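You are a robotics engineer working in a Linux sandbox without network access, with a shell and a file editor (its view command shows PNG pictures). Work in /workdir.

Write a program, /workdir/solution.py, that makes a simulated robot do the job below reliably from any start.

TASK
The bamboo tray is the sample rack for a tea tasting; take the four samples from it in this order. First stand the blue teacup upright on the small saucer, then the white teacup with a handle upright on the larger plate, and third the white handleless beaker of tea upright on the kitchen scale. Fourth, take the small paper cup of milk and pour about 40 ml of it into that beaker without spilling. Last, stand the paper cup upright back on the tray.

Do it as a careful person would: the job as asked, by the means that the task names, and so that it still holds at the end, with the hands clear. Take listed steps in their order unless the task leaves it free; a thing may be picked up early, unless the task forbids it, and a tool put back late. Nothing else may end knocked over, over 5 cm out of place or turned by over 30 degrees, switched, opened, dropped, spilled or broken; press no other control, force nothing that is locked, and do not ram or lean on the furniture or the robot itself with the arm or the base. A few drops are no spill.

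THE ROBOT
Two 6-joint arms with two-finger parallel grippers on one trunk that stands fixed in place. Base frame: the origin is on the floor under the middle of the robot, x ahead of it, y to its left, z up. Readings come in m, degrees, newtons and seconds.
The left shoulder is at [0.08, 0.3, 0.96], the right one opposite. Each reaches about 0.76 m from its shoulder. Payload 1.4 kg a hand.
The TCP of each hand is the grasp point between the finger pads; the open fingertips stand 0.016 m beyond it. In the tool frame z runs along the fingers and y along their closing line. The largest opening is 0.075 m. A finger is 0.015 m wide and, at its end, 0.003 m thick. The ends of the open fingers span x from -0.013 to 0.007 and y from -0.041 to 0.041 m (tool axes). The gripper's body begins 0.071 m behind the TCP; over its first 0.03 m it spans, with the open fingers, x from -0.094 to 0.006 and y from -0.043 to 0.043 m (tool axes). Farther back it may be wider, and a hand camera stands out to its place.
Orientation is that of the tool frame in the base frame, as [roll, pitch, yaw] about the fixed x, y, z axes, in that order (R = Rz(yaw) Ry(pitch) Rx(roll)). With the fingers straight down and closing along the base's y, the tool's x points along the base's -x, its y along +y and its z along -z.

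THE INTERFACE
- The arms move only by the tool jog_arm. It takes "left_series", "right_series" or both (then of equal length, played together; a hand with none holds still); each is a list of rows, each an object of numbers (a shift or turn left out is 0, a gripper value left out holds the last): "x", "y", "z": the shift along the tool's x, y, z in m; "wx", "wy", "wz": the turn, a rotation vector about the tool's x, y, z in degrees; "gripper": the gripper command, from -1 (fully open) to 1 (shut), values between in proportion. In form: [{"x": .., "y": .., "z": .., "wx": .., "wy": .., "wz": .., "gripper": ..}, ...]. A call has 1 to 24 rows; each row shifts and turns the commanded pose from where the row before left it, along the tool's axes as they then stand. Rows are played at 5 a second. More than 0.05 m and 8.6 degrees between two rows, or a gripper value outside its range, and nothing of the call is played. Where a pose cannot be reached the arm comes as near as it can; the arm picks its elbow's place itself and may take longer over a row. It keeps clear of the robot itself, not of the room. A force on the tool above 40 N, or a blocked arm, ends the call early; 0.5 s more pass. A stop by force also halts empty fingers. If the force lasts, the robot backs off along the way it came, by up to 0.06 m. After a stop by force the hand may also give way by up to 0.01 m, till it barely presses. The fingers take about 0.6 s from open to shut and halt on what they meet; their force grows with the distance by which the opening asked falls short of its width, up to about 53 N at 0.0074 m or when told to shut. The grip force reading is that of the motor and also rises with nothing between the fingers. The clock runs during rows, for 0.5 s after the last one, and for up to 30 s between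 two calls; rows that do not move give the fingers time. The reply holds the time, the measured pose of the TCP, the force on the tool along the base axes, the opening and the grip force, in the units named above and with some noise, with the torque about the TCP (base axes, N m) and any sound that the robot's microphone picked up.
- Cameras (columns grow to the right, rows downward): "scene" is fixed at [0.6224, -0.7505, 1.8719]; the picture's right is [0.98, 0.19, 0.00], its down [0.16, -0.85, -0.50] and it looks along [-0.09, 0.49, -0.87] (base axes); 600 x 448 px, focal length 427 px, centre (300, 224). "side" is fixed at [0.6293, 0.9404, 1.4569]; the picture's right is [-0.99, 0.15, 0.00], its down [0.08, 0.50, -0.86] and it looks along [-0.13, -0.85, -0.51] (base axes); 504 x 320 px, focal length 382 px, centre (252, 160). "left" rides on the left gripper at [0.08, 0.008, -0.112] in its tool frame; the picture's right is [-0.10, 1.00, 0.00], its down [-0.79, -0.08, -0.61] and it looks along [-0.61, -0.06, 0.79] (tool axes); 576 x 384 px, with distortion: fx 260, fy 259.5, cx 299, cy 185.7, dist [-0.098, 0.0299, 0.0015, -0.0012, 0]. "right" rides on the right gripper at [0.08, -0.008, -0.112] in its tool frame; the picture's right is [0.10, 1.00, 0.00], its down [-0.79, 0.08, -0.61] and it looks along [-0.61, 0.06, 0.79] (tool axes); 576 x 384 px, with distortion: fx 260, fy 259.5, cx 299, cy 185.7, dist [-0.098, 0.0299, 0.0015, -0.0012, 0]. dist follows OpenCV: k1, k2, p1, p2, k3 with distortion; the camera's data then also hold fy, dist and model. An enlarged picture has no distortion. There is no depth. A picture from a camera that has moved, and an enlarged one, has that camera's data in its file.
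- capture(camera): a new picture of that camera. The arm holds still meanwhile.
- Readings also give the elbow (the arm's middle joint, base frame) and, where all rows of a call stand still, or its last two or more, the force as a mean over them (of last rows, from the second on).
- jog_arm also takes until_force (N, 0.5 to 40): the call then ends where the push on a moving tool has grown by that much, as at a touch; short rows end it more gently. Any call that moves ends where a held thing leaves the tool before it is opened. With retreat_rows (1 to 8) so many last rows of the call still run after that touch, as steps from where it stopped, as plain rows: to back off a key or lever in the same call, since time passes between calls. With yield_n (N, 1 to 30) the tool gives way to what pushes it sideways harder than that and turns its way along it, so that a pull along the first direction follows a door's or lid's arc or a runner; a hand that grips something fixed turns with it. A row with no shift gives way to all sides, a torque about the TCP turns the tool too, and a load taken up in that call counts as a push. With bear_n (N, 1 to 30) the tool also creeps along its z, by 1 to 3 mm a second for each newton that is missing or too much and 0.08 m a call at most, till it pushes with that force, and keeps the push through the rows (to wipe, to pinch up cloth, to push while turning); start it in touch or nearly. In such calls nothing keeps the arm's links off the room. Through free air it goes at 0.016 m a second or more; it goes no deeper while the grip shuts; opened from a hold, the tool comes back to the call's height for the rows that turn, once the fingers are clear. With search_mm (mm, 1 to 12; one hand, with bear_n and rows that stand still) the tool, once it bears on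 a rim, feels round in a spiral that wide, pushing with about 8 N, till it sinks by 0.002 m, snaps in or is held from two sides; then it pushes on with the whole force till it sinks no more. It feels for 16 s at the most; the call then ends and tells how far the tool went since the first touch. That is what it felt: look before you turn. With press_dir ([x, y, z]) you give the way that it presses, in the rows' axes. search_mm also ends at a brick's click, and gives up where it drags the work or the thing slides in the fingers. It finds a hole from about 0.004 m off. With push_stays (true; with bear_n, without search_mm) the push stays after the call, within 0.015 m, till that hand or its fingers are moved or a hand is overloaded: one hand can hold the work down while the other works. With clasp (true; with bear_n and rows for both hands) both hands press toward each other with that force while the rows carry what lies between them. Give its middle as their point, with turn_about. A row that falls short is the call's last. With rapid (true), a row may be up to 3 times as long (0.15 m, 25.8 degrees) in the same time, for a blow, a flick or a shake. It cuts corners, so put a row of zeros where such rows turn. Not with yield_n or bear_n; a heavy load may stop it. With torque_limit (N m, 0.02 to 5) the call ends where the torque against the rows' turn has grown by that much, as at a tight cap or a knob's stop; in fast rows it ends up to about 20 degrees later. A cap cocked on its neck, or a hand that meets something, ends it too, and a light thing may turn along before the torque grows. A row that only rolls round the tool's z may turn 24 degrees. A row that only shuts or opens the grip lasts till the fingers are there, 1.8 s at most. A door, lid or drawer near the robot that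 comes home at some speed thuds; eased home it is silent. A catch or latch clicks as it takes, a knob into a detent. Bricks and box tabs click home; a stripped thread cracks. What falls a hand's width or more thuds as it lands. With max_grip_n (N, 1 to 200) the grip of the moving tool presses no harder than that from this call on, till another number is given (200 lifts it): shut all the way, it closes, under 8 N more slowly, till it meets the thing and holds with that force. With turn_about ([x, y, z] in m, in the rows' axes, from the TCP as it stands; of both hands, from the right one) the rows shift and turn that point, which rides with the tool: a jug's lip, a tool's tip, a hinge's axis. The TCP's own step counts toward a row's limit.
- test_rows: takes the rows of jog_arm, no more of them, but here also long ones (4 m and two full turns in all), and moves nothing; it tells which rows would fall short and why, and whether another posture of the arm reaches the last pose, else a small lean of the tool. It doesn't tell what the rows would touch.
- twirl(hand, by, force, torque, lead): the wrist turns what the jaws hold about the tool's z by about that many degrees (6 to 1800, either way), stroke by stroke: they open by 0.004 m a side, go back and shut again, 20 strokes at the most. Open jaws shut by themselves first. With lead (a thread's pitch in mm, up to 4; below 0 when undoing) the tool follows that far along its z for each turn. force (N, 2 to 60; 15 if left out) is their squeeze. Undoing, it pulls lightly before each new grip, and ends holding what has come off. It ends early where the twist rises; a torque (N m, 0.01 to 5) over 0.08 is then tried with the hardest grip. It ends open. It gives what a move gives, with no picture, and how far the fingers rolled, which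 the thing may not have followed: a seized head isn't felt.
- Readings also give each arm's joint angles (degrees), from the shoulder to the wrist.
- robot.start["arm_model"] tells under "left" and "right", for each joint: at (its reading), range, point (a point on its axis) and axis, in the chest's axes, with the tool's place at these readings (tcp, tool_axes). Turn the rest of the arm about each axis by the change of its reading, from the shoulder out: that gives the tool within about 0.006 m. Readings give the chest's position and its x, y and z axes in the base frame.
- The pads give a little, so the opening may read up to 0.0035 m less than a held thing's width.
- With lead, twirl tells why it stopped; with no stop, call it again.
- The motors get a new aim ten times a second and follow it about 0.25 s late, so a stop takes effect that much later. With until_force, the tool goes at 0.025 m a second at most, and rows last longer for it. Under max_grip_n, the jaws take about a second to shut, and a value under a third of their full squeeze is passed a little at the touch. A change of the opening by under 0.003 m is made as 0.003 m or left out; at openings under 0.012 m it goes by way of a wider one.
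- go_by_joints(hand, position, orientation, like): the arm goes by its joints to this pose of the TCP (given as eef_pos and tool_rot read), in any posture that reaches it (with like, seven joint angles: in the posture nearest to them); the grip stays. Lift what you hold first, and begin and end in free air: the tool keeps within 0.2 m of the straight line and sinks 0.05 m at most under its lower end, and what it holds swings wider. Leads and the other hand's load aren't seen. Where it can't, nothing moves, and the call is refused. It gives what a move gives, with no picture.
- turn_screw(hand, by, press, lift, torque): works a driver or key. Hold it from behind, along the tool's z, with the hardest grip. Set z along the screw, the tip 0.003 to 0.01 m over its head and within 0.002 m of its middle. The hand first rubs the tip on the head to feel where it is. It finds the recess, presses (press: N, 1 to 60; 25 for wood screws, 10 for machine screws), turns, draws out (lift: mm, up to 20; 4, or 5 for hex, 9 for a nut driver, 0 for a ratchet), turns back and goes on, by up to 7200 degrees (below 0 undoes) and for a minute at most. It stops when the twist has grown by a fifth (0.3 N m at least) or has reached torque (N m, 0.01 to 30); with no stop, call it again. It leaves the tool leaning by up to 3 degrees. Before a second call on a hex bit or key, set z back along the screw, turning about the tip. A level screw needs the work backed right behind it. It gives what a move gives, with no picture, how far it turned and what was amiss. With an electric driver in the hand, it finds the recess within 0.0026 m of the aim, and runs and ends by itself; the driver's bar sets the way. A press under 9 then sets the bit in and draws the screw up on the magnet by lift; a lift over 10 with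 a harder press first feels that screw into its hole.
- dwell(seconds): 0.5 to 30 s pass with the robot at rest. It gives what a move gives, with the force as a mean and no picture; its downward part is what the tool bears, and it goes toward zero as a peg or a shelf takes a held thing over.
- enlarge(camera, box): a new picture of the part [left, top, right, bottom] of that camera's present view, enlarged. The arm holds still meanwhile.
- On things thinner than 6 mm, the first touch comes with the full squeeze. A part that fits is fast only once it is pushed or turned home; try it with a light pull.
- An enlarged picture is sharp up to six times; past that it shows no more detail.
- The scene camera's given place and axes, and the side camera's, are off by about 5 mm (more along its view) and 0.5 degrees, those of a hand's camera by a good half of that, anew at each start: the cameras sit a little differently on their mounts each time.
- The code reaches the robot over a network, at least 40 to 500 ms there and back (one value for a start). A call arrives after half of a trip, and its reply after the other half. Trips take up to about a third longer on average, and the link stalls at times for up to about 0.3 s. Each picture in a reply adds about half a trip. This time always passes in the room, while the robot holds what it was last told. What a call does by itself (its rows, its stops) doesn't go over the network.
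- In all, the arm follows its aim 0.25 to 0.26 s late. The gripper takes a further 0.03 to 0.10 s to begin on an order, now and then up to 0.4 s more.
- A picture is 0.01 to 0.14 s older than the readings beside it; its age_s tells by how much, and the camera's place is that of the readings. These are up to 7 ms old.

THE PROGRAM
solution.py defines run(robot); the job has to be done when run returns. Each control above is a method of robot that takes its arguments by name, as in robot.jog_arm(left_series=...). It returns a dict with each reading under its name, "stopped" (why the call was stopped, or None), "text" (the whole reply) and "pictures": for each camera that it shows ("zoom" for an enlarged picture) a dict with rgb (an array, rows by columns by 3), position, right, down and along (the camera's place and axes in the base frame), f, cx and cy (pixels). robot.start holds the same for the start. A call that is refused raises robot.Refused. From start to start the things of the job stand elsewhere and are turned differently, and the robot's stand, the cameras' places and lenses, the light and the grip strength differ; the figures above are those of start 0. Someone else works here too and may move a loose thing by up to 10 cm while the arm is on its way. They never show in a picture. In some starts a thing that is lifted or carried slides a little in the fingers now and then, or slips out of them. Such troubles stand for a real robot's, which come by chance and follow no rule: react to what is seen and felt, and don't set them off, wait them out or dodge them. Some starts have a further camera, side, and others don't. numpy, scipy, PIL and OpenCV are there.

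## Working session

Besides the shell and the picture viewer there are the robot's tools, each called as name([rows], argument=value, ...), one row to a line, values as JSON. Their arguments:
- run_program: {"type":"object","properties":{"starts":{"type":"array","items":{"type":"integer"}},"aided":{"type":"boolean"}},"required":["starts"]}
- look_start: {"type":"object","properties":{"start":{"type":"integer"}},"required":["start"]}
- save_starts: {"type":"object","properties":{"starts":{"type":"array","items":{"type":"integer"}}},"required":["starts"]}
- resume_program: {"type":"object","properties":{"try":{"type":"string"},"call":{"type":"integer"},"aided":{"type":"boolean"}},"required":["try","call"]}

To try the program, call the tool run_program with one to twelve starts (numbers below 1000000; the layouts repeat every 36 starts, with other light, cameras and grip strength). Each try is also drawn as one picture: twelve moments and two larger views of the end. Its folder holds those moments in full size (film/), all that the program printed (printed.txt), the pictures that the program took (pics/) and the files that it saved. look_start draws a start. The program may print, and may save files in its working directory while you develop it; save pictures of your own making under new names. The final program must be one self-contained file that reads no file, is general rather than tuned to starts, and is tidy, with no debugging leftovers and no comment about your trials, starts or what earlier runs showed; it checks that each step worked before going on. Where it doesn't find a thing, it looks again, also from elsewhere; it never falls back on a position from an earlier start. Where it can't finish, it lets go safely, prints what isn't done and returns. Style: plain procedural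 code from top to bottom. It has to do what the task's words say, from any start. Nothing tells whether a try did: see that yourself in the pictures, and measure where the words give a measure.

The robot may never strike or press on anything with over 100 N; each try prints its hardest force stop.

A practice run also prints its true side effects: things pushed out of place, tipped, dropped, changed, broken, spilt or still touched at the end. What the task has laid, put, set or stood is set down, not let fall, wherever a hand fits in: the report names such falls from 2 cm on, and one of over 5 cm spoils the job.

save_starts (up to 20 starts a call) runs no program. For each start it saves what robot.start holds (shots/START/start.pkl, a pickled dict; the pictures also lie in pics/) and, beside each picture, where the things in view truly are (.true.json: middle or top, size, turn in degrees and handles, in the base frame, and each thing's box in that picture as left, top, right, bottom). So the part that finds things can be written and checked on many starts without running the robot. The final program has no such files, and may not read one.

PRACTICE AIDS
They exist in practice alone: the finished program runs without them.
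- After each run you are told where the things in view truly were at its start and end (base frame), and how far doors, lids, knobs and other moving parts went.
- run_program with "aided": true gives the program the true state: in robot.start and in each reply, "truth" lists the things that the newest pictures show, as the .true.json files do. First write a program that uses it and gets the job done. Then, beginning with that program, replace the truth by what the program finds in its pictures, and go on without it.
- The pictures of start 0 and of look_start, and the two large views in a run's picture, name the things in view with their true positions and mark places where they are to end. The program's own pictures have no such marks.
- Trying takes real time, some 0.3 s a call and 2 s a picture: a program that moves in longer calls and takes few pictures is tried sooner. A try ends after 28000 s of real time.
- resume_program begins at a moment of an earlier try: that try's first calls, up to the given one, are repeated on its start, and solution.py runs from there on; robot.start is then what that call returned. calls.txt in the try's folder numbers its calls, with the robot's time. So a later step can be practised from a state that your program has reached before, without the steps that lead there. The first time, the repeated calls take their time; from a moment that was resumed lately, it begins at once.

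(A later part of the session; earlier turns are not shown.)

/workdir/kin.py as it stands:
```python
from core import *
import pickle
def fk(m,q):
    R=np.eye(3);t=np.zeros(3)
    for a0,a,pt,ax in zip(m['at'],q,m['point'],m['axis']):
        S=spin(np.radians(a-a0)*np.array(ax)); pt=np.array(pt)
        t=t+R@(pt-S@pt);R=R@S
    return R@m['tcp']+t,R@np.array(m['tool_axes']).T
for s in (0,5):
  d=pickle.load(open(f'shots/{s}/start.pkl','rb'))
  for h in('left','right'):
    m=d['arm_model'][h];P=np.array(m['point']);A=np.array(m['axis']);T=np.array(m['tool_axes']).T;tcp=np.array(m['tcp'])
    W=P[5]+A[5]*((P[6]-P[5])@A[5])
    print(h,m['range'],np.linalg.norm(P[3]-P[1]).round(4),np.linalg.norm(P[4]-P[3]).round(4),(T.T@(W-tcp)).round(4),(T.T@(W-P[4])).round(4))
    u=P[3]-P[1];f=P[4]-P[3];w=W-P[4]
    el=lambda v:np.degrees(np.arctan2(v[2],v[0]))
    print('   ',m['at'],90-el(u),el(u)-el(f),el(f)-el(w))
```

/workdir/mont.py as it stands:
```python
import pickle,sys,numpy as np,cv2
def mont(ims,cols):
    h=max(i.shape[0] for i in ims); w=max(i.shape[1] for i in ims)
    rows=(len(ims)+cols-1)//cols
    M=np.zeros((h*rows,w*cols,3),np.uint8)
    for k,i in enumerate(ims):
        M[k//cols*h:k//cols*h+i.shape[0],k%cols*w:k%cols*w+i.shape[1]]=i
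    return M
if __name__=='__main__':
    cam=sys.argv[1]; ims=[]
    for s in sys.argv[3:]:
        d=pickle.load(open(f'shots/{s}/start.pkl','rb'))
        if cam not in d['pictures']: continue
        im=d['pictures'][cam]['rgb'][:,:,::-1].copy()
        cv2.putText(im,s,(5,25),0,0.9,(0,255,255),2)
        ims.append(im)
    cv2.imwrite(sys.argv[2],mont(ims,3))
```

View /workdir/v/a.png

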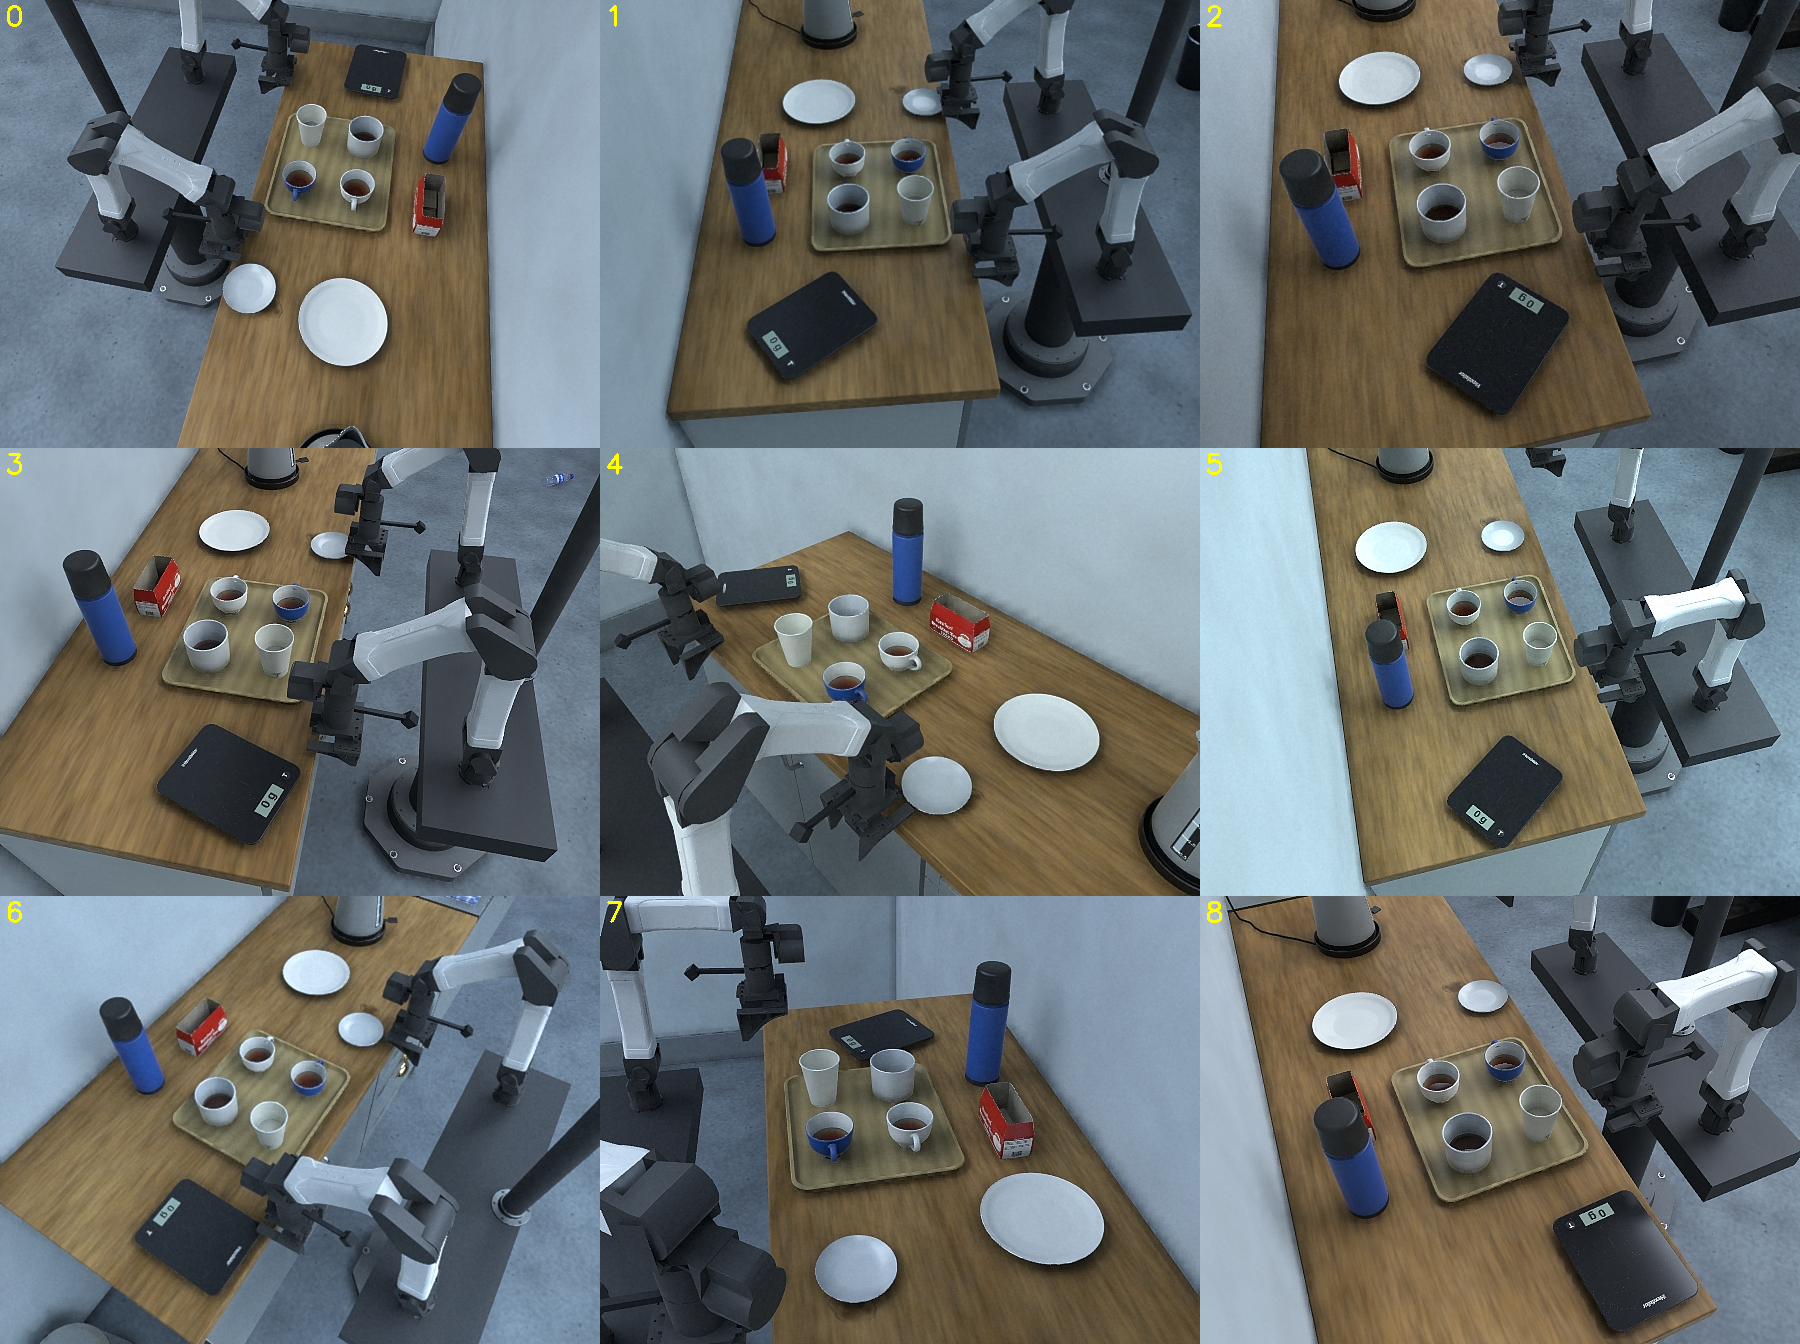

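```bash
cd /workdir && cat > tr.py <<'E'
import json,glob,pickle,numpy as np
def truth(s):
    o={}
    for f in sorted(glob.glob(f'shots/{s}/pics/*.true.json'),key=lambda f:'scene' not in f):
        for t in json.load(open(f))['things']:
            if 'foot_top_z' not in t: continue
            c=np.array(t['centre'][:2]+[t['foot_top_z'][0]]); k=t['name']
            if k=='teacup':
                a=np.radians(t['yaw']); c[:2]-=.013*np.array([np.cos(a),np.sin(a)])
                k=('cup',round(c[0],2))
            o.setdefault(k,(c,t['yaw']))
    cups=sorted([k for k in o if isinstance(k,tuple)])
    o['blue']=o.pop(cups[0]); o['white']=o.pop(cups[1])
    for a,b in(('side plate','plate'),('china beaker','beaker'),('kitchen scale','scale'),('small paper cup','paper'),('bamboo tray','tray')): o[b]=o.pop(a)
    return o
def load(s): return pickle.load(open(f'shots/{s}/start.pkl','rb'))
ALL=list(range(20))+list(range(36,56))
if __name__=='__main__':
    for s in range(20):
        T=truth(s); print(s,*[f"{k} {T[k][0][0]:.3f},{T[k][0][1]:.3f}" for k in('tray','saucer','plate','scale')],T['scale'][1], [k for k in T if k not in('tray','saucer','plate','scale','blue','white','beaker','paper')])
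    for s in ALL:
        d=load(s); p=d['pictures']['scene']; print(s,np.round(p['position'],2),round(p['f']),p['rgb'].shape,np.round(d['left_eef_pos'],2),np.round(d['right_eef_pos'],2),round(d['chest position'][2],3))
E
python3 tr.py
```

```text
0 tray 0.580,-0.030 saucer 0.440,-0.416 plate 0.666,-0.452 scale 0.654,0.374 -4.0 []
1 tray 0.580,0.070 saucer 0.431,-0.273 plate 0.725,-0.290 scale 0.731,0.434 124.0 []
2 tray 0.580,0.070 saucer 0.467,-0.297 plate 0.738,-0.316 scale 0.593,0.423 -46.0 []
3 tray 0.580,0.070 saucer 0.442,-0.306 plate 0.727,-0.315 scale 0.523,0.442 -109.0 []
4 tray 0.580,0.020 saucer 0.475,-0.345 plate 0.718,-0.403 scale 0.597,0.435 59.0 []
5 tray 0.530,0.020 saucer 0.428,-0.324 plate 0.747,-0.352 scale 0.617,0.430 126.0 []
6 tray 0.580,0.070 saucer 0.479,-0.259 plate 0.699,-0.392 scale 0.502,0.429 89.0 []
7 tray 0.530,0.070 saucer 0.458,-0.288 plate 0.770,-0.249 scale 0.617,0.396 -68.0 []
8 tray 0.530,0.120 saucer 0.397,-0.224 plate 0.713,-0.254 scale 0.432,0.513 2.0 ['kettle']
9 tray 0.580,0.120 saucer 0.474,-0.248 plate 0.696,-0.232 scale 0.499,0.449 14.0 []
10 tray 0.580,0.070 saucer 0.492,-0.264 plate 0.730,-0.382 scale 0.494,0.449 -42.0 []
11 tray 0.580,-0.030 saucer 0.491,-0.316 plate 0.740,-0.381 scale 0.703,0.318 113.0 []
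12 tray 0.530,0.020 saucer 0.474,-0.260 plate 0.740,-0.382 scale 0.447,0.410 -167.0 []
13 tray 0.580,-0.030 saucer 0.476,-0.452 plate 0.721,-0.380 scale 0.711,0.367 109.0 []
14 tray 0.580,0.070 saucer 0.495,-0.231 plate 0.733,-0.309 scale 0.567,0.500 -17.0 []
15 tray 0.580,0.070 saucer 0.428,-0.303 plate 0.709,-0.388 scale 0.573,0.446 84.0 []
16 tray 0.530,0.070 saucer 0.423,-0.191 plate 0.666,-0.356 scale 0.651,0.403 -116.0 []
17 tray 0.530,0.020 saucer 0.443,-0.308 plate 0.718,-0.378 scale 0.465,0.430 72.0 []
18 tray 0.530,0.020 saucer 0.400,-0.251 plate 0.714,-0.372 scale 0.570,0.420 -100.0 []
19 tray 0.530,0.070 saucer 0.395,-0.211 plate 0.623,-0.283 scale 0.508,0.519 -105.0 []
0 [ 0.62 -0.75  1.87] 427 (448, 600, 3) [0.31 0.3  0.89] [ 0.31 -0.3   0.88] 0.96
1 [0.61 1.12 1.98] 615 (448, 600, 3) [0.31 0.3  0.88] [ 0.3  -0.25  0.88] 0.96
2 [0.68 0.8  1.79] 534 (448, 600, 3) [0.3  0.3  0.89] [ 0.31 -0.3   0.88] 0.96
3 [0.32 0.83 1.73] 490 (448, 600, 3) [0.3  0.3  0.88] [ 0.31 -0.3   0.88] 0.96
4 [ 0.03 -0.71  1.68] 521 (448, 600, 3) [0.3  0.3  0.89] [ 0.31 -0.3   0.88] 0.96
5 [0.77 0.93 2.2 ] 615 (448, 600, 3) [0.31 0.3  1.03] [ 0.24 -0.46  1.03] 0.96
6 [0.16 0.58 1.86] 453 (448, 600, 3) [0.31 0.3  0.89] [ 0.31 -0.3   0.88] 0.96
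7 [ 0.41 -0.83  1.63] 572 (448, 600, 3) [0.31 0.3  1.03] [ 0.24 -0.46  1.03] 0.96
8 [0.78 0.8  1.81] 550 (448, 600, 3) [0.31 0.3  1.03] [ 0.24 -0.46  1.03] 0.96
9 [0.49 0.71 1.88] 494 (448, 600, 3) [0.31 0.3  0.89] [ 0.31 -0.3   0.88] 0.96
10 [0.12 0.5  1.94] 438 (448, 600, 3) [0.31 0.3  0.88] [ 0.31 -0.3   0.88] 0.96
11 [0.18 0.55 1.83] 516 (448, 600, 3) [0.31 0.3  0.89] [ 0.31 -0.3   0.88] 0.96
12 [ 0.56 -1.22  1.79] 615 (448, 600, 3) [0.31 0.3  1.03] [ 0.24 -0.46  1.03] 0.96
13 [ 0.13 -0.46  1.91] 556 (448, 600, 3) [0.31 0.3  0.88] [ 0.3  -0.3   0.88] 0.96
14 [ 0.15 -0.47  1.89] 534 (448, 600, 3) [0.31 0.3  0.89] [ 0.31 -0.3   0.88] 0.96
15 [ 0.7  -0.85  1.7 ] 424 (448, 600, 3) [0.31 0.3  0.88] [ 0.31 -0.3   0.88] 0.96
16 [ 0.21 -0.92  2.07] 615 (448, 600, 3) [0.31 0.3  1.03] [ 0.24 -0.46  1.03] 0.96
17 [ 0.72 -0.65  1.89] 416 (448, 600, 3) [0.31 0.3  1.03] [ 0.24 -0.46  1.03] 0.96
18 [ 0.48 -0.72  1.86] 523 (448, 600, 3) [0.31 0.3  1.03] [ 0.24 -0.46  1.03] 0.96
19 [0.59 0.88 1.74] 484 (448, 600, 3) [0.31 0.3  1.03] [ 0.24 -0.46  1.03] 0.96
36 [ 0.5  -0.91  1.7 ] 489 (448, 600, 3) [0.31 0.3  0.89] [ 0.31 -0.3   0.88] 0.96
37 [0.8  0.89 1.67] 526 (448, 600, 3) [0.31 0.3  0.88] [ 0.3  -0.25  0.88] 0.96
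38 [ 0.86 -0.69  1.71] 420 (448, 600, 3) [0.3  0.3  0.89] [ 0.31 -0.3   0.88] 0.96
39 [0.76 0.92 1.62] 587 (448, 600, 3) [0.31 0.3  0.88] [ 0.31 -0.3   0.88] 0.96
40 [0.13 0.62 1.87] 471 (448, 600, 3) [0.3  0.3  0.89] [ 0.31 -0.3   0.88] 0.96
41 [ 0.64 -0.66  1.93] 436 (448, 600, 3) [0.31 0.3  1.03] [ 0.24 -0.46  1.03] 0.96
42 [0.2  0.81 1.64] 502 (448, 600, 3) [0.31 0.3  0.88] [ 0.31 -0.3   0.88] 0.96
43 [ 0.53 -1.18  1.73] 615 (448, 600, 3) [0.31 0.3  1.03] [ 0.24 -0.46  1.03] 0.96
44 [0.73 0.91 1.7 ] 557 (448, 600, 3) [0.31 0.3  1.03] [ 0.24 -0.46  1.03] 0.96
45 [0.55 0.79 1.81] 537 (448, 600, 3) [0.31 0.3  0.89] [ 0.31 -0.3   0.88] 0.96
46 [0.44 0.86 1.76] 489 (448, 600, 3) [0.31 0.3  0.88] [ 0.31 -0.3   0.88] 0.96
47 [ 0.11 -0.57  1.84] 531 (448, 600, 3) [0.31 0.3  0.89] [ 0.31 -0.3   0.88] 0.96
48 [ 0.69 -0.85  1.7 ] 434 (448, 600, 3) [0.31 0.3  1.03] [ 0.24 -0.46  1.03] 0.96
49 [ 0.77 -1.02  2.01] 614 (448, 600, 3) [0.31 0.3  0.88] [ 0.31 -0.3   0.88] 0.96
50 [0.71 0.91 1.76] 514 (448, 600, 3) [0.31 0.3  0.89] [ 0.31 -0.3   0.88] 0.96
51 [-0.1   0.6   2.19] 615 (448, 600, 3) [0.31 0.3  0.88] [ 0.31 -0.3   0.88] 0.96
52 [ 0.82 -0.76  1.69] 426 (448, 600, 3) [0.3  0.3  1.03] [ 0.24 -0.46  1.03] 0.96
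53 [ 0.51 -0.73  1.84] 506 (448, 600, 3) [0.31 0.3  1.03] [ 0.24 -0.46  1.03] 0.96
54 [ 0.39 -0.62  1.94] 580 (448, 600, 3) [0.31 0.3  1.03] [ 0.24 -0.46  1.03] 0.96
55 [ 0.82 -0.61  1.77] 456 (448, 600, 3) [0.31 0.3  1.03] [ 0.24 -0.46  1.03] 0.96
```

```bash
cd /workdir && python3 -c "
import cv2,glob
from mont import mont
f=sorted(glob.glob('runs/006_start0/pics/*zoom.png'))[:12]
cv2.imwrite('v/a.png',mont([cv2.imread(x)[::1,::1] for x in f[0:12:2]],3))
"; sed -n 1,200p runs/006_start0/printed.txt | cut -c1-200 | head -70
```

```text
mount left [0.2 1.8 4.2]
  look hover d [ 0.2 -2.9 -1.7] tilt [ 0.2 -0.9  0. ] q 0.81 0.86
   shift [ 1.6  3.2 -8.5] lean [ 0.3  3.3 -0.5]
  look low d [ 0.6 -1.4  1.4] tilt [-0.5 -0.4  0. ] q 0.85 0.81
   shift [ 1.6  3.9 -9.7] lean [ 0.2  3.8 -0.3]
at 19.4 p [0.6725 0.0989 0.98  ] lag [ 4.   1.5 -7.2] F [-1.6, 1.7, -1.7] w 0.04 0.1 q 58.2 {}
shut 20.9 p [0.6712 0.0963 0.9833] lag [ 2.7 -1.1 -3.9] F [4.8, -1.6, 1.5] w 0.0092 52.9 q 58.2 {}
lift 24.9 p [0.6717 0.0989 1.0382] lag [ -5.4   4.7 -20.8] F [-4.9, 1.5, -3.5] w 0.0091 53.3 q 19.8 {}
  look lift d [-3.   3.9  0.2] tilt [ 2.8  2.6 -0. ] q 0.79 0.8
  TRUE china beaker (array([0.64 , 0.067, 0.968]), 1, 81.0)
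over 30.7 p [0.6545 0.418  1.042 ] lag [ -6.5  -0.2 -21. ] F [-9.7, -3.0, -8.2] w 0.009 53.3 q 54.0 {}
down 33.8 p [0.6536 0.4178 0.9935] lag [-1.   0.3 -2. ] F [4.2, 1.1, 2.8] w 0.009 52.7 q 73.3 {}
  TRUE china beaker (array([0.647, 0.371, 0.927]), 2, 110.0)
  TRUE china beaker (array([0.649, 0.371, 0.928]), 0, 110.0)
  look hover d [-3.2  3.7  1. ] tilt [-0.9 -0.5  0. ] q 0.9 0.83
   shift [  6.   -1.8 -10.2] lean [-0.1  4.7  0.1]
  look low d [ 1.6  1.3 -1.1] tilt [ 1.   0.5 -0. ] q 0.79 0.81
   shift [ 3.4 -1.1 -9.5] lean [ 0.3  3.8 -0.4]
at 50.5 p [0.518  0.0913 1.0031] lag [ 0.1 -0.4  6.3] F [0.6, -0.2, 1.7] w 0.04 0.0 q 97.0 {}
shut 53.4 p [0.5175 0.0877 1.0035] lag [-0.4 -4.   6.7] F [-0.1, 0.2, 1.9] w 0.0071 30.5 q 97.2 {}
lift 56.4 p [0.5179 0.0922 1.0576] lag [-2.3  0.2 -4.9] F [-5.3, 2.7, -4.9] w 0.0062 24.7 q 82.6 {}
  look lift d [ 5.   7.1 -1.7] tilt [ 4.5 -4.5  0. ] q 0.9 0.7
  TRUE small paper cup (array([0.5  , 0.069, 0.96 ]), 7, 79.0)
STOP t: 61.4
left_eef_pos: [0.6118, 0.3227, 1.1222]
left_tool_rot: [-175.0, 52.2, 167.3]
left_contact_force: [-4.9, -1.3, -3.6]
left_torque: [0.07, -0.12, 0.07]
left_width: 0.0061
left_gripper_force: 23.9
left_joint angles: [-7.5, 44.9, 0.0, 19.6, 66.3, 69.3, -13.1]
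left_elbow: [0.265, 0.3269, 1.147]
left hand out of reach, approached as far as the arm can: row 10 (row 10: the arm can't take that pose from this posture; short by 0.005 m and 0.0 degrees)
right_eef_pos: [0.308, -0.3026, 0.8847]
right_tool_rot: [-179.5, 0.7, -179.9]
right_contact_force: [0.2, 0.5, 0.4]
right_torque: [0.02, 0.01, -0.02]
right_width: 0.075
right_gripper_force: 0.0
right_joint angles: [-0.2, 7.9, 0.0, 118.3, 53.2, 90.5, -0.3]
right_elbow: [0.116, -0.2998, 1.222]
left joints allow a turn about the tool's z of: [10.0, 0.0]
chest position: [-0.0, 0.0, 0.9601]
chest axes: [[1.0, 0.0, 0.0], [0.0, 1.0, 0.0], [0.0, 0.0, 1.0]]
STOP t: 62.3
left_eef_pos: [0.611, 0.325, 1.1044]
left_tool_rot: [-173.8, 49.2, 168.3]
left_contact_force: [1.0, 0.2, -0.5]
left_torque: [0.04, 0.12, 0.04]
left_width: 0.0061
left_gripper_force: 24.0
left_joint angles: [-7.7, 48.7, 0.0, 14.9, 70.3, 69.3, -13.4]
left_elbow: [0.2759, 0.3291, 1.1341]
left hand out of reach, approached as far as the arm can: row 1 (row 1: the arm can't take that pose from this posture; short by 0.004 m and 0.0 degrees)
right_eef_pos: [0.308, -0.3026, 0.8847]
right_tool_rot: [-179.5, 0.7, -179.9]
right_contact_force: [0.1, -0.9, 0.7]
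right_torque: [0.01, -0.01, -0.01]
right_width: 0.075
right_gripper_force: 0.1
right_joint angles: [-0.2, 7.9, 0.0, 118.3, 53.2, 90.5, -0.3]
right_elbow: [0.116, -0.2998, 1.222]
left joints allow a turn about the tool's z of: [100.0, 0.0]
chest position: [-0.0, 0.0, 0.9601]
chest axes: [[1.0, 0.0, 0.0], [0.0, 1.0, 0.0], [0.0, 0.0, 1.0]]
STOP t: 63.3
left_eef_pos: [0.6183, 0.3376, 1.1123]
left_tool_rot: [179.5, 51.4, 163.6]
left_contact_force: [-1.9, -1.0, -2.1]
left_torque: [0.0, -0.11, -0.02]
```

View /workdir/v/a.png

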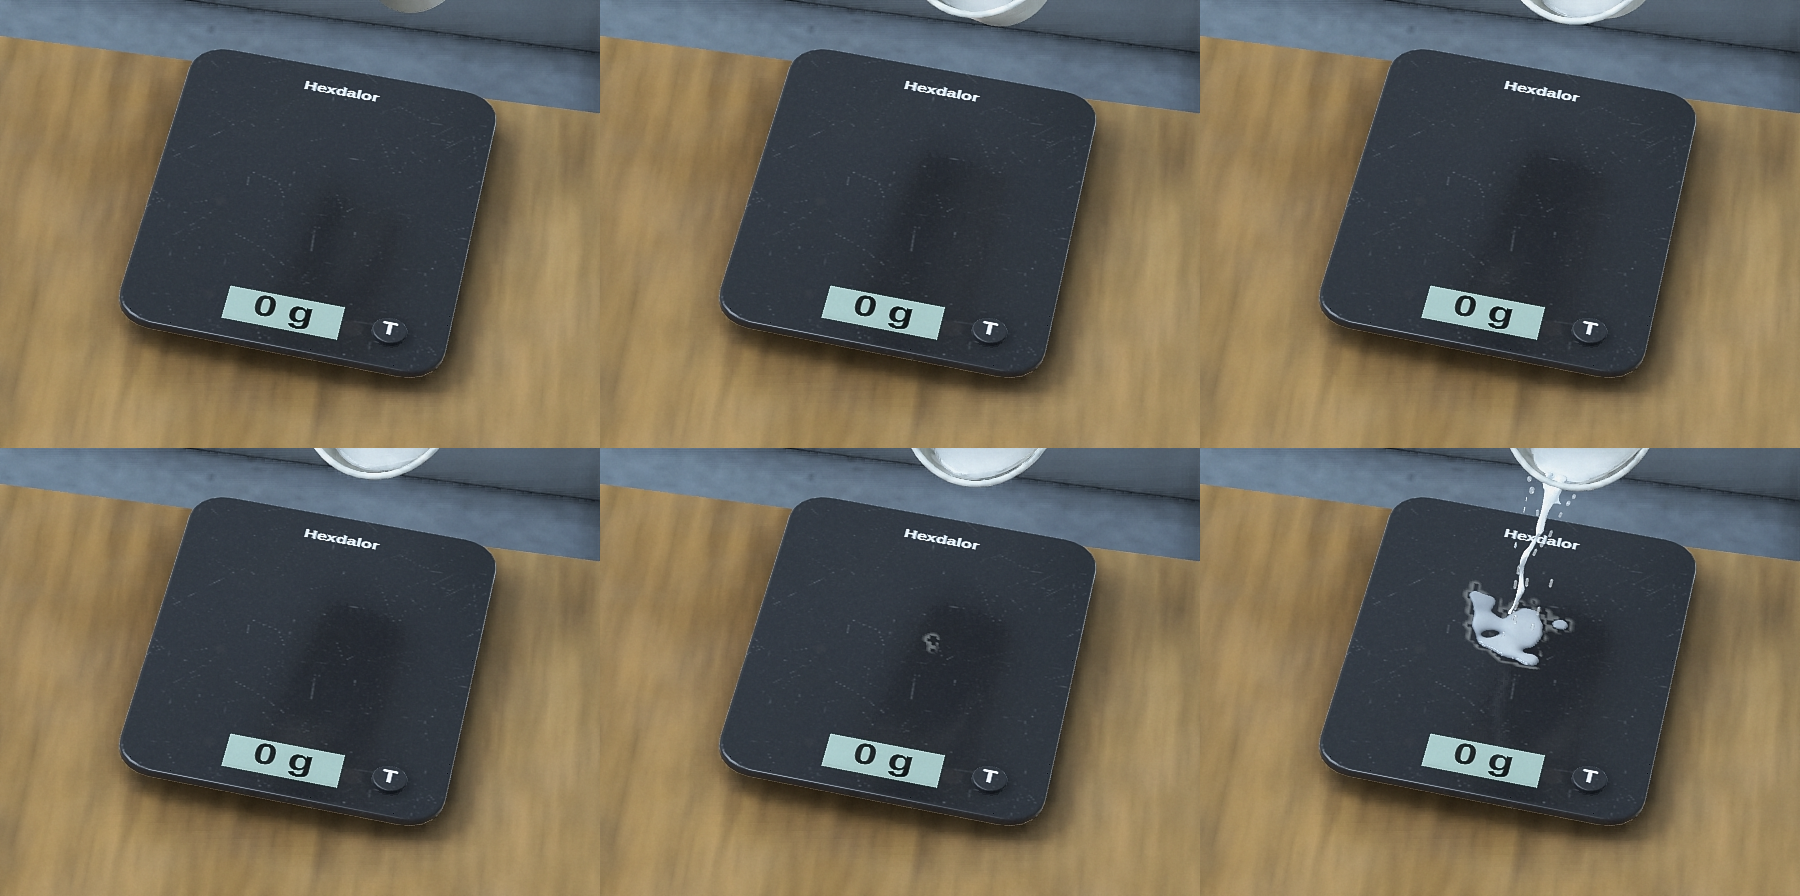

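```bash
cd /workdir && python3 kin.py | head -4; grep -E "^(lift|over|down|at|shut|open|up)" runs/004_start0/printed.txt | cut -c1-130 | head -45; python3 - <<'E'
import pickle
d=pickle.load(open('/workdir/shots/0/start.pkl','rb'))
print(d.keys()); print({k:(v if k!='rgb' else v.shape) for k,v in d['pictures']['left'].items()})
E
head -12 runs/004_start0/calls.txt | cut -c1-160; tail -3 runs/004_start0/calls.txt | cut -c1-160
```

```text
left [[-148.0, 173.0], [-88.0, 118.0], [0.0, 0.0], [2.0, 175.0], [-88.0, 88.0], [2.0, 178.0], [-118.0, 118.0]] 0.264 0.2523 [-0.044  -0.     -0.1663] [0.     0.0004 0.0739]
    [0.28, 7.82, 0.0, 118.12, 53.57, 89.68, -0.26] 7.816980229805964 104.35559813652615 67.36514131550354
right [[-148.0, 173.0], [-88.0, 118.0], [0.0, 0.0], [2.0, 175.0], [-88.0, 88.0], [2.0, 178.0], [-118.0, 118.0]] 0.264 0.2522 [-4.400e-02  1.000e-04 -1.663e-01] [-0.0001  0.0006  0.074 ]
    [-0.22, 7.86, 0.0, 118.27, 53.22, 90.45, -0.29] 7.859986033422544 104.51520589202758 66.92995692996197
at 21.7 p [ 0.484  -0.0718  0.9718] lag [0.7 1.5 6.1] F [0.5, 0.1, 2.4] w 0.04 0.1 q 97.6 {}
shut 23.8 p [ 0.4846 -0.0727  0.9724] lag [2.5 0.7 7.4] F [-0.4, 0.3, 3.2] w 0.0052 52.4 q 97.6 {}
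lift 26.3 p [ 0.4769 -0.0746  1.0048] lag [ -7.2  -2.3 -12.2] F [-3.9, -1.5, -3.7] w 0.005 52.8 q 87.6 {}
over 30.6 p [ 0.4474 -0.3744  1.0052] lag [ -4.3   3.3 -11.8] F [0.9, 0.9, -0.3] w 0.0049 52.7 q 106.4 {}
down 0.012 33.4 p [ 0.4456 -0.3759  0.9746] lag [-6.1  1.8 -9.4] F [2.7, -0.2, -1.0] w 0.0049 53.3 q 113.7 {}
down 0.008 34.6 p [ 0.4469 -0.3756  0.9731] lag [-4.8  2.1 -6.9] F [1.4, -1.0, 0.8] w 0.0049 52.5 q 114.3 {}
down 0.004 35.8 p [ 0.4493 -0.3769  0.973 ] lag [-2.4  0.8 -3. ] F [5.5, -0.4, 3.9] w 0.0049 52.9 q 114.9 {}
down 0 36.9 p [ 0.4518 -0.3773  0.973 ] lag [0.1 0.4 1. ] F [2.3, -0.1, 3.3] w 0.0049 52.8 q 115.7 {}
down -0.004 38.1 p [ 0.4534 -0.378   0.9725] lag [ 1.7 -0.3  4.5] F [2.1, -0.3, 3.1] w 0.0049 52.3 q 116.2 {}
down -0.008 39.2 p [ 0.4548 -0.3794  0.9724] lag [ 3.1 -1.7  8.4] F [3.0, -0.1, 5.3] w 0.0049 52.8 q 116.7 {}
open 42.0 p [ 0.4542 -0.379   0.9711] lag [ 2.5 -1.3  7.1] F [1.5, 0.2, 3.3] w 0.0349 0.0 q 116.9 {}
up 44.1 p [ 0.4521 -0.3778  1.0267] lag [ 0.4 -0.1 -5.3] F [-0.3, -0.9, -2.6] w 0.0349 0.0 q 103.4 {}
at 60.5 p [ 0.6379 -0.0713  0.9721] lag [ 0.6 -0.9  3. ] F [3.0, 1.5, 1.8] w 0.0398 0.1 q 83.0 {}
shut 62.8 p [ 0.6475 -0.0749  0.9646] lag [ 1.2 -2.9  6.3] F [-0.9, -0.6, 2.0] w 0.0062 52.9 q 83.0 {}
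lift 65.4 p [ 0.6346 -0.0759  0.9793] lag [ -3.1  -5.  -36.7] F [0.5, -0.6, -4.6] w 0.0062 53.1 q 78.4 {}
over 69.8 p [ 0.6685 -0.4094  0.9997] lag [ -7.3   3.8 -16.3] F [-7.1, 0.7, -4.3] w 0.0062 53.2 q 77.0 {}
down 0.012 72.8 p [ 0.6691 -0.4104  0.9696] lag [ -6.7   2.8 -13.4] F [0.9, -0.3, 0.3] w 0.0062 52.9 q 82.1 {}
down 0.008 73.9 p [ 0.6699 -0.4107  0.967 ] lag [ -5.9   2.5 -12. ] F [-1.5, 0.3, -0.2] w 0.0062 53.0 q 82.7 {}
down 0.004 75.1 p [ 0.6706 -0.4107  0.967 ] lag [-5.2  2.5 -8. ] F [0.3, 0.3, 0.7] w 0.0061 53.0 q 83.1 {}
down 0 76.3 p [ 0.6721 -0.4109  0.967 ] lag [-3.7  2.3 -4. ] F [1.0, 0.1, 0.6] w 0.0061 53.2 q 83.6 {}
down -0.004 77.4 p [ 0.6735 -0.4108  0.9673] lag [-2.3  2.4  0.3] F [7.1, -0.7, 1.7] w 0.0061 52.9 q 84.2 {}
down -0.008 78.6 p [ 0.6743 -0.4107  0.9666] lag [-1.5  2.5  3.6] F [-3.0, 0.6, 1.4] w 0.0061 52.9 q 84.6 {}
open 81.2 p [ 0.6754 -0.4122  0.9687] lag [-0.4  1.   5.7] F [1.5, 0.7, 1.5] w 0.035 0.1 q 84.8 {}
up 83.3 p [ 0.6786 -0.4138  1.0234] lag [ 2.8 -0.6 -7.6] F [-4.6, 1.1, -2.7] w 0.035 0.0 q 72.1 {}
at 100.1 p [0.6712 0.0976 0.9798] lag [  0.2  -0.4 -10.6] F [-5.9, 1.8, -2.6] w 0.04 0.1 q 55.7 {}
shut 102.3 p [0.6716 0.0971 0.9834] lag [ 0.4 -1.1 -5.5] F [-2.3, 1.4, 0.7] w 0.0082 52.5 q 54.9 {}
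lift 104.6 p [0.6672 0.1003 1.0041] lag [ -4.7   2.7 -22.4] F [-9.9, 2.2, -6.1] w 0.008 53.0 q 47.8 {}
over 108.8 p [0.6475 0.418  1.0123] lag [ -7.2   0.5 -26.2] F [-6.3, -1.4, -6.2] w 0.0066 53.2 q 65.9 {}
down 0.012 111.7 p [0.6525 0.4178 0.998 ] lag [-2.2  0.3 -7.5] F [6.9, 2.5, 3.4] w 0.0066 53.3 q 72.4 {}
down 0.008 112.8 p [0.654  0.4179 0.9983] lag [-0.7  0.4 -3.2] F [7.7, 1.5, 2.7] w 0.0066 53.6 q 73.1 {}
down 0.004 113.9 p [0.6549 0.418  0.9978] lag [0.2 0.5 0.3] F [4.6, 1.9, 4.1] w 0.0065 53.5 q 73.3 {}
down 0 115.1 p [0.657  0.4181 0.9985] lag [2.3 0.6 5. ] F [5.8, 2.2, 4.4] w 0.0065 53.0 q 73.9 {}
down -0.004 116.2 p [0.659  0.4183 0.9985] lag [4.3 0.8 9. ] F [6.2, 1.8, 5.6] w 0.0065 52.8 q 74.4 {}
down -0.008 117.4 p [0.6594 0.4181 0.9986] lag [ 4.7  0.6 13.1] F [6.4, 3.0, 5.6] w 0.0065 52.5 q 75.2 {}
open 120.7 p [0.6595 0.4185 0.9998] lag [ 4.8  1.  14.3] F [-0.2, -1.3, -0.1] w 0.0355 0.1 q 75.2 {}
up 122.9 p [0.6541 0.4169 1.0567] lag [-0.6 -0.6  3.2] F [-9.3, -1.7, -4.4] w 0.0355 0.2 q 61.7 {}
dict_keys(['stopped', 'text', 't', 'left_eef_pos', 'left_tool_rot', 'left_contact_force', 'left_torque', 'left_width', 'left_gripper_force', 'left_joint angles', 'left_elbow', 'right_eef_pos', 'right_tool_rot', 'right_contact_force', 'right_torque', 'right_width', 'right_gripper_force', 'right_joint angles', 'right_elbow', 'chest position', 'chest axes', 'pictures', 'arm_model'])
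{'position': array([0.2264, 0.3071, 0.9957]), 'right': array([ 0.1056,  0.9944, -0.0049]), 'down': array([ 0.781 , -0.0799,  0.6194]), 'along': array([ 0.6156, -0.0692, -0.785 ]), 'f': 260.0, 'cx': 299.0, 'cy': 185.7, 'fy': 259.5, 'dist': array([-0.098 ,  0.0299,  0.0015, -0.0012,  0.    ]), 'model': 'radial', 'age_s': 0.045, 'rgb': (384, 576, 3)}
1 1.7 s jog_arm
2 4.5 s jog_arm
3 4.6 s capture
4 6.5 s jog_arm
5 9.2 s jog_arm
6 9.4 s capture
7 11.1 s jog_arm
8 13.8 s jog_arm
9 15.4 s jog_arm
10 15.6 s capture
11 17.2 s jog_arm
12 18.1 s jog_arm
129 123.0 s capture
130 124.8 s jog_arm
131 125.0 s enlarge
```

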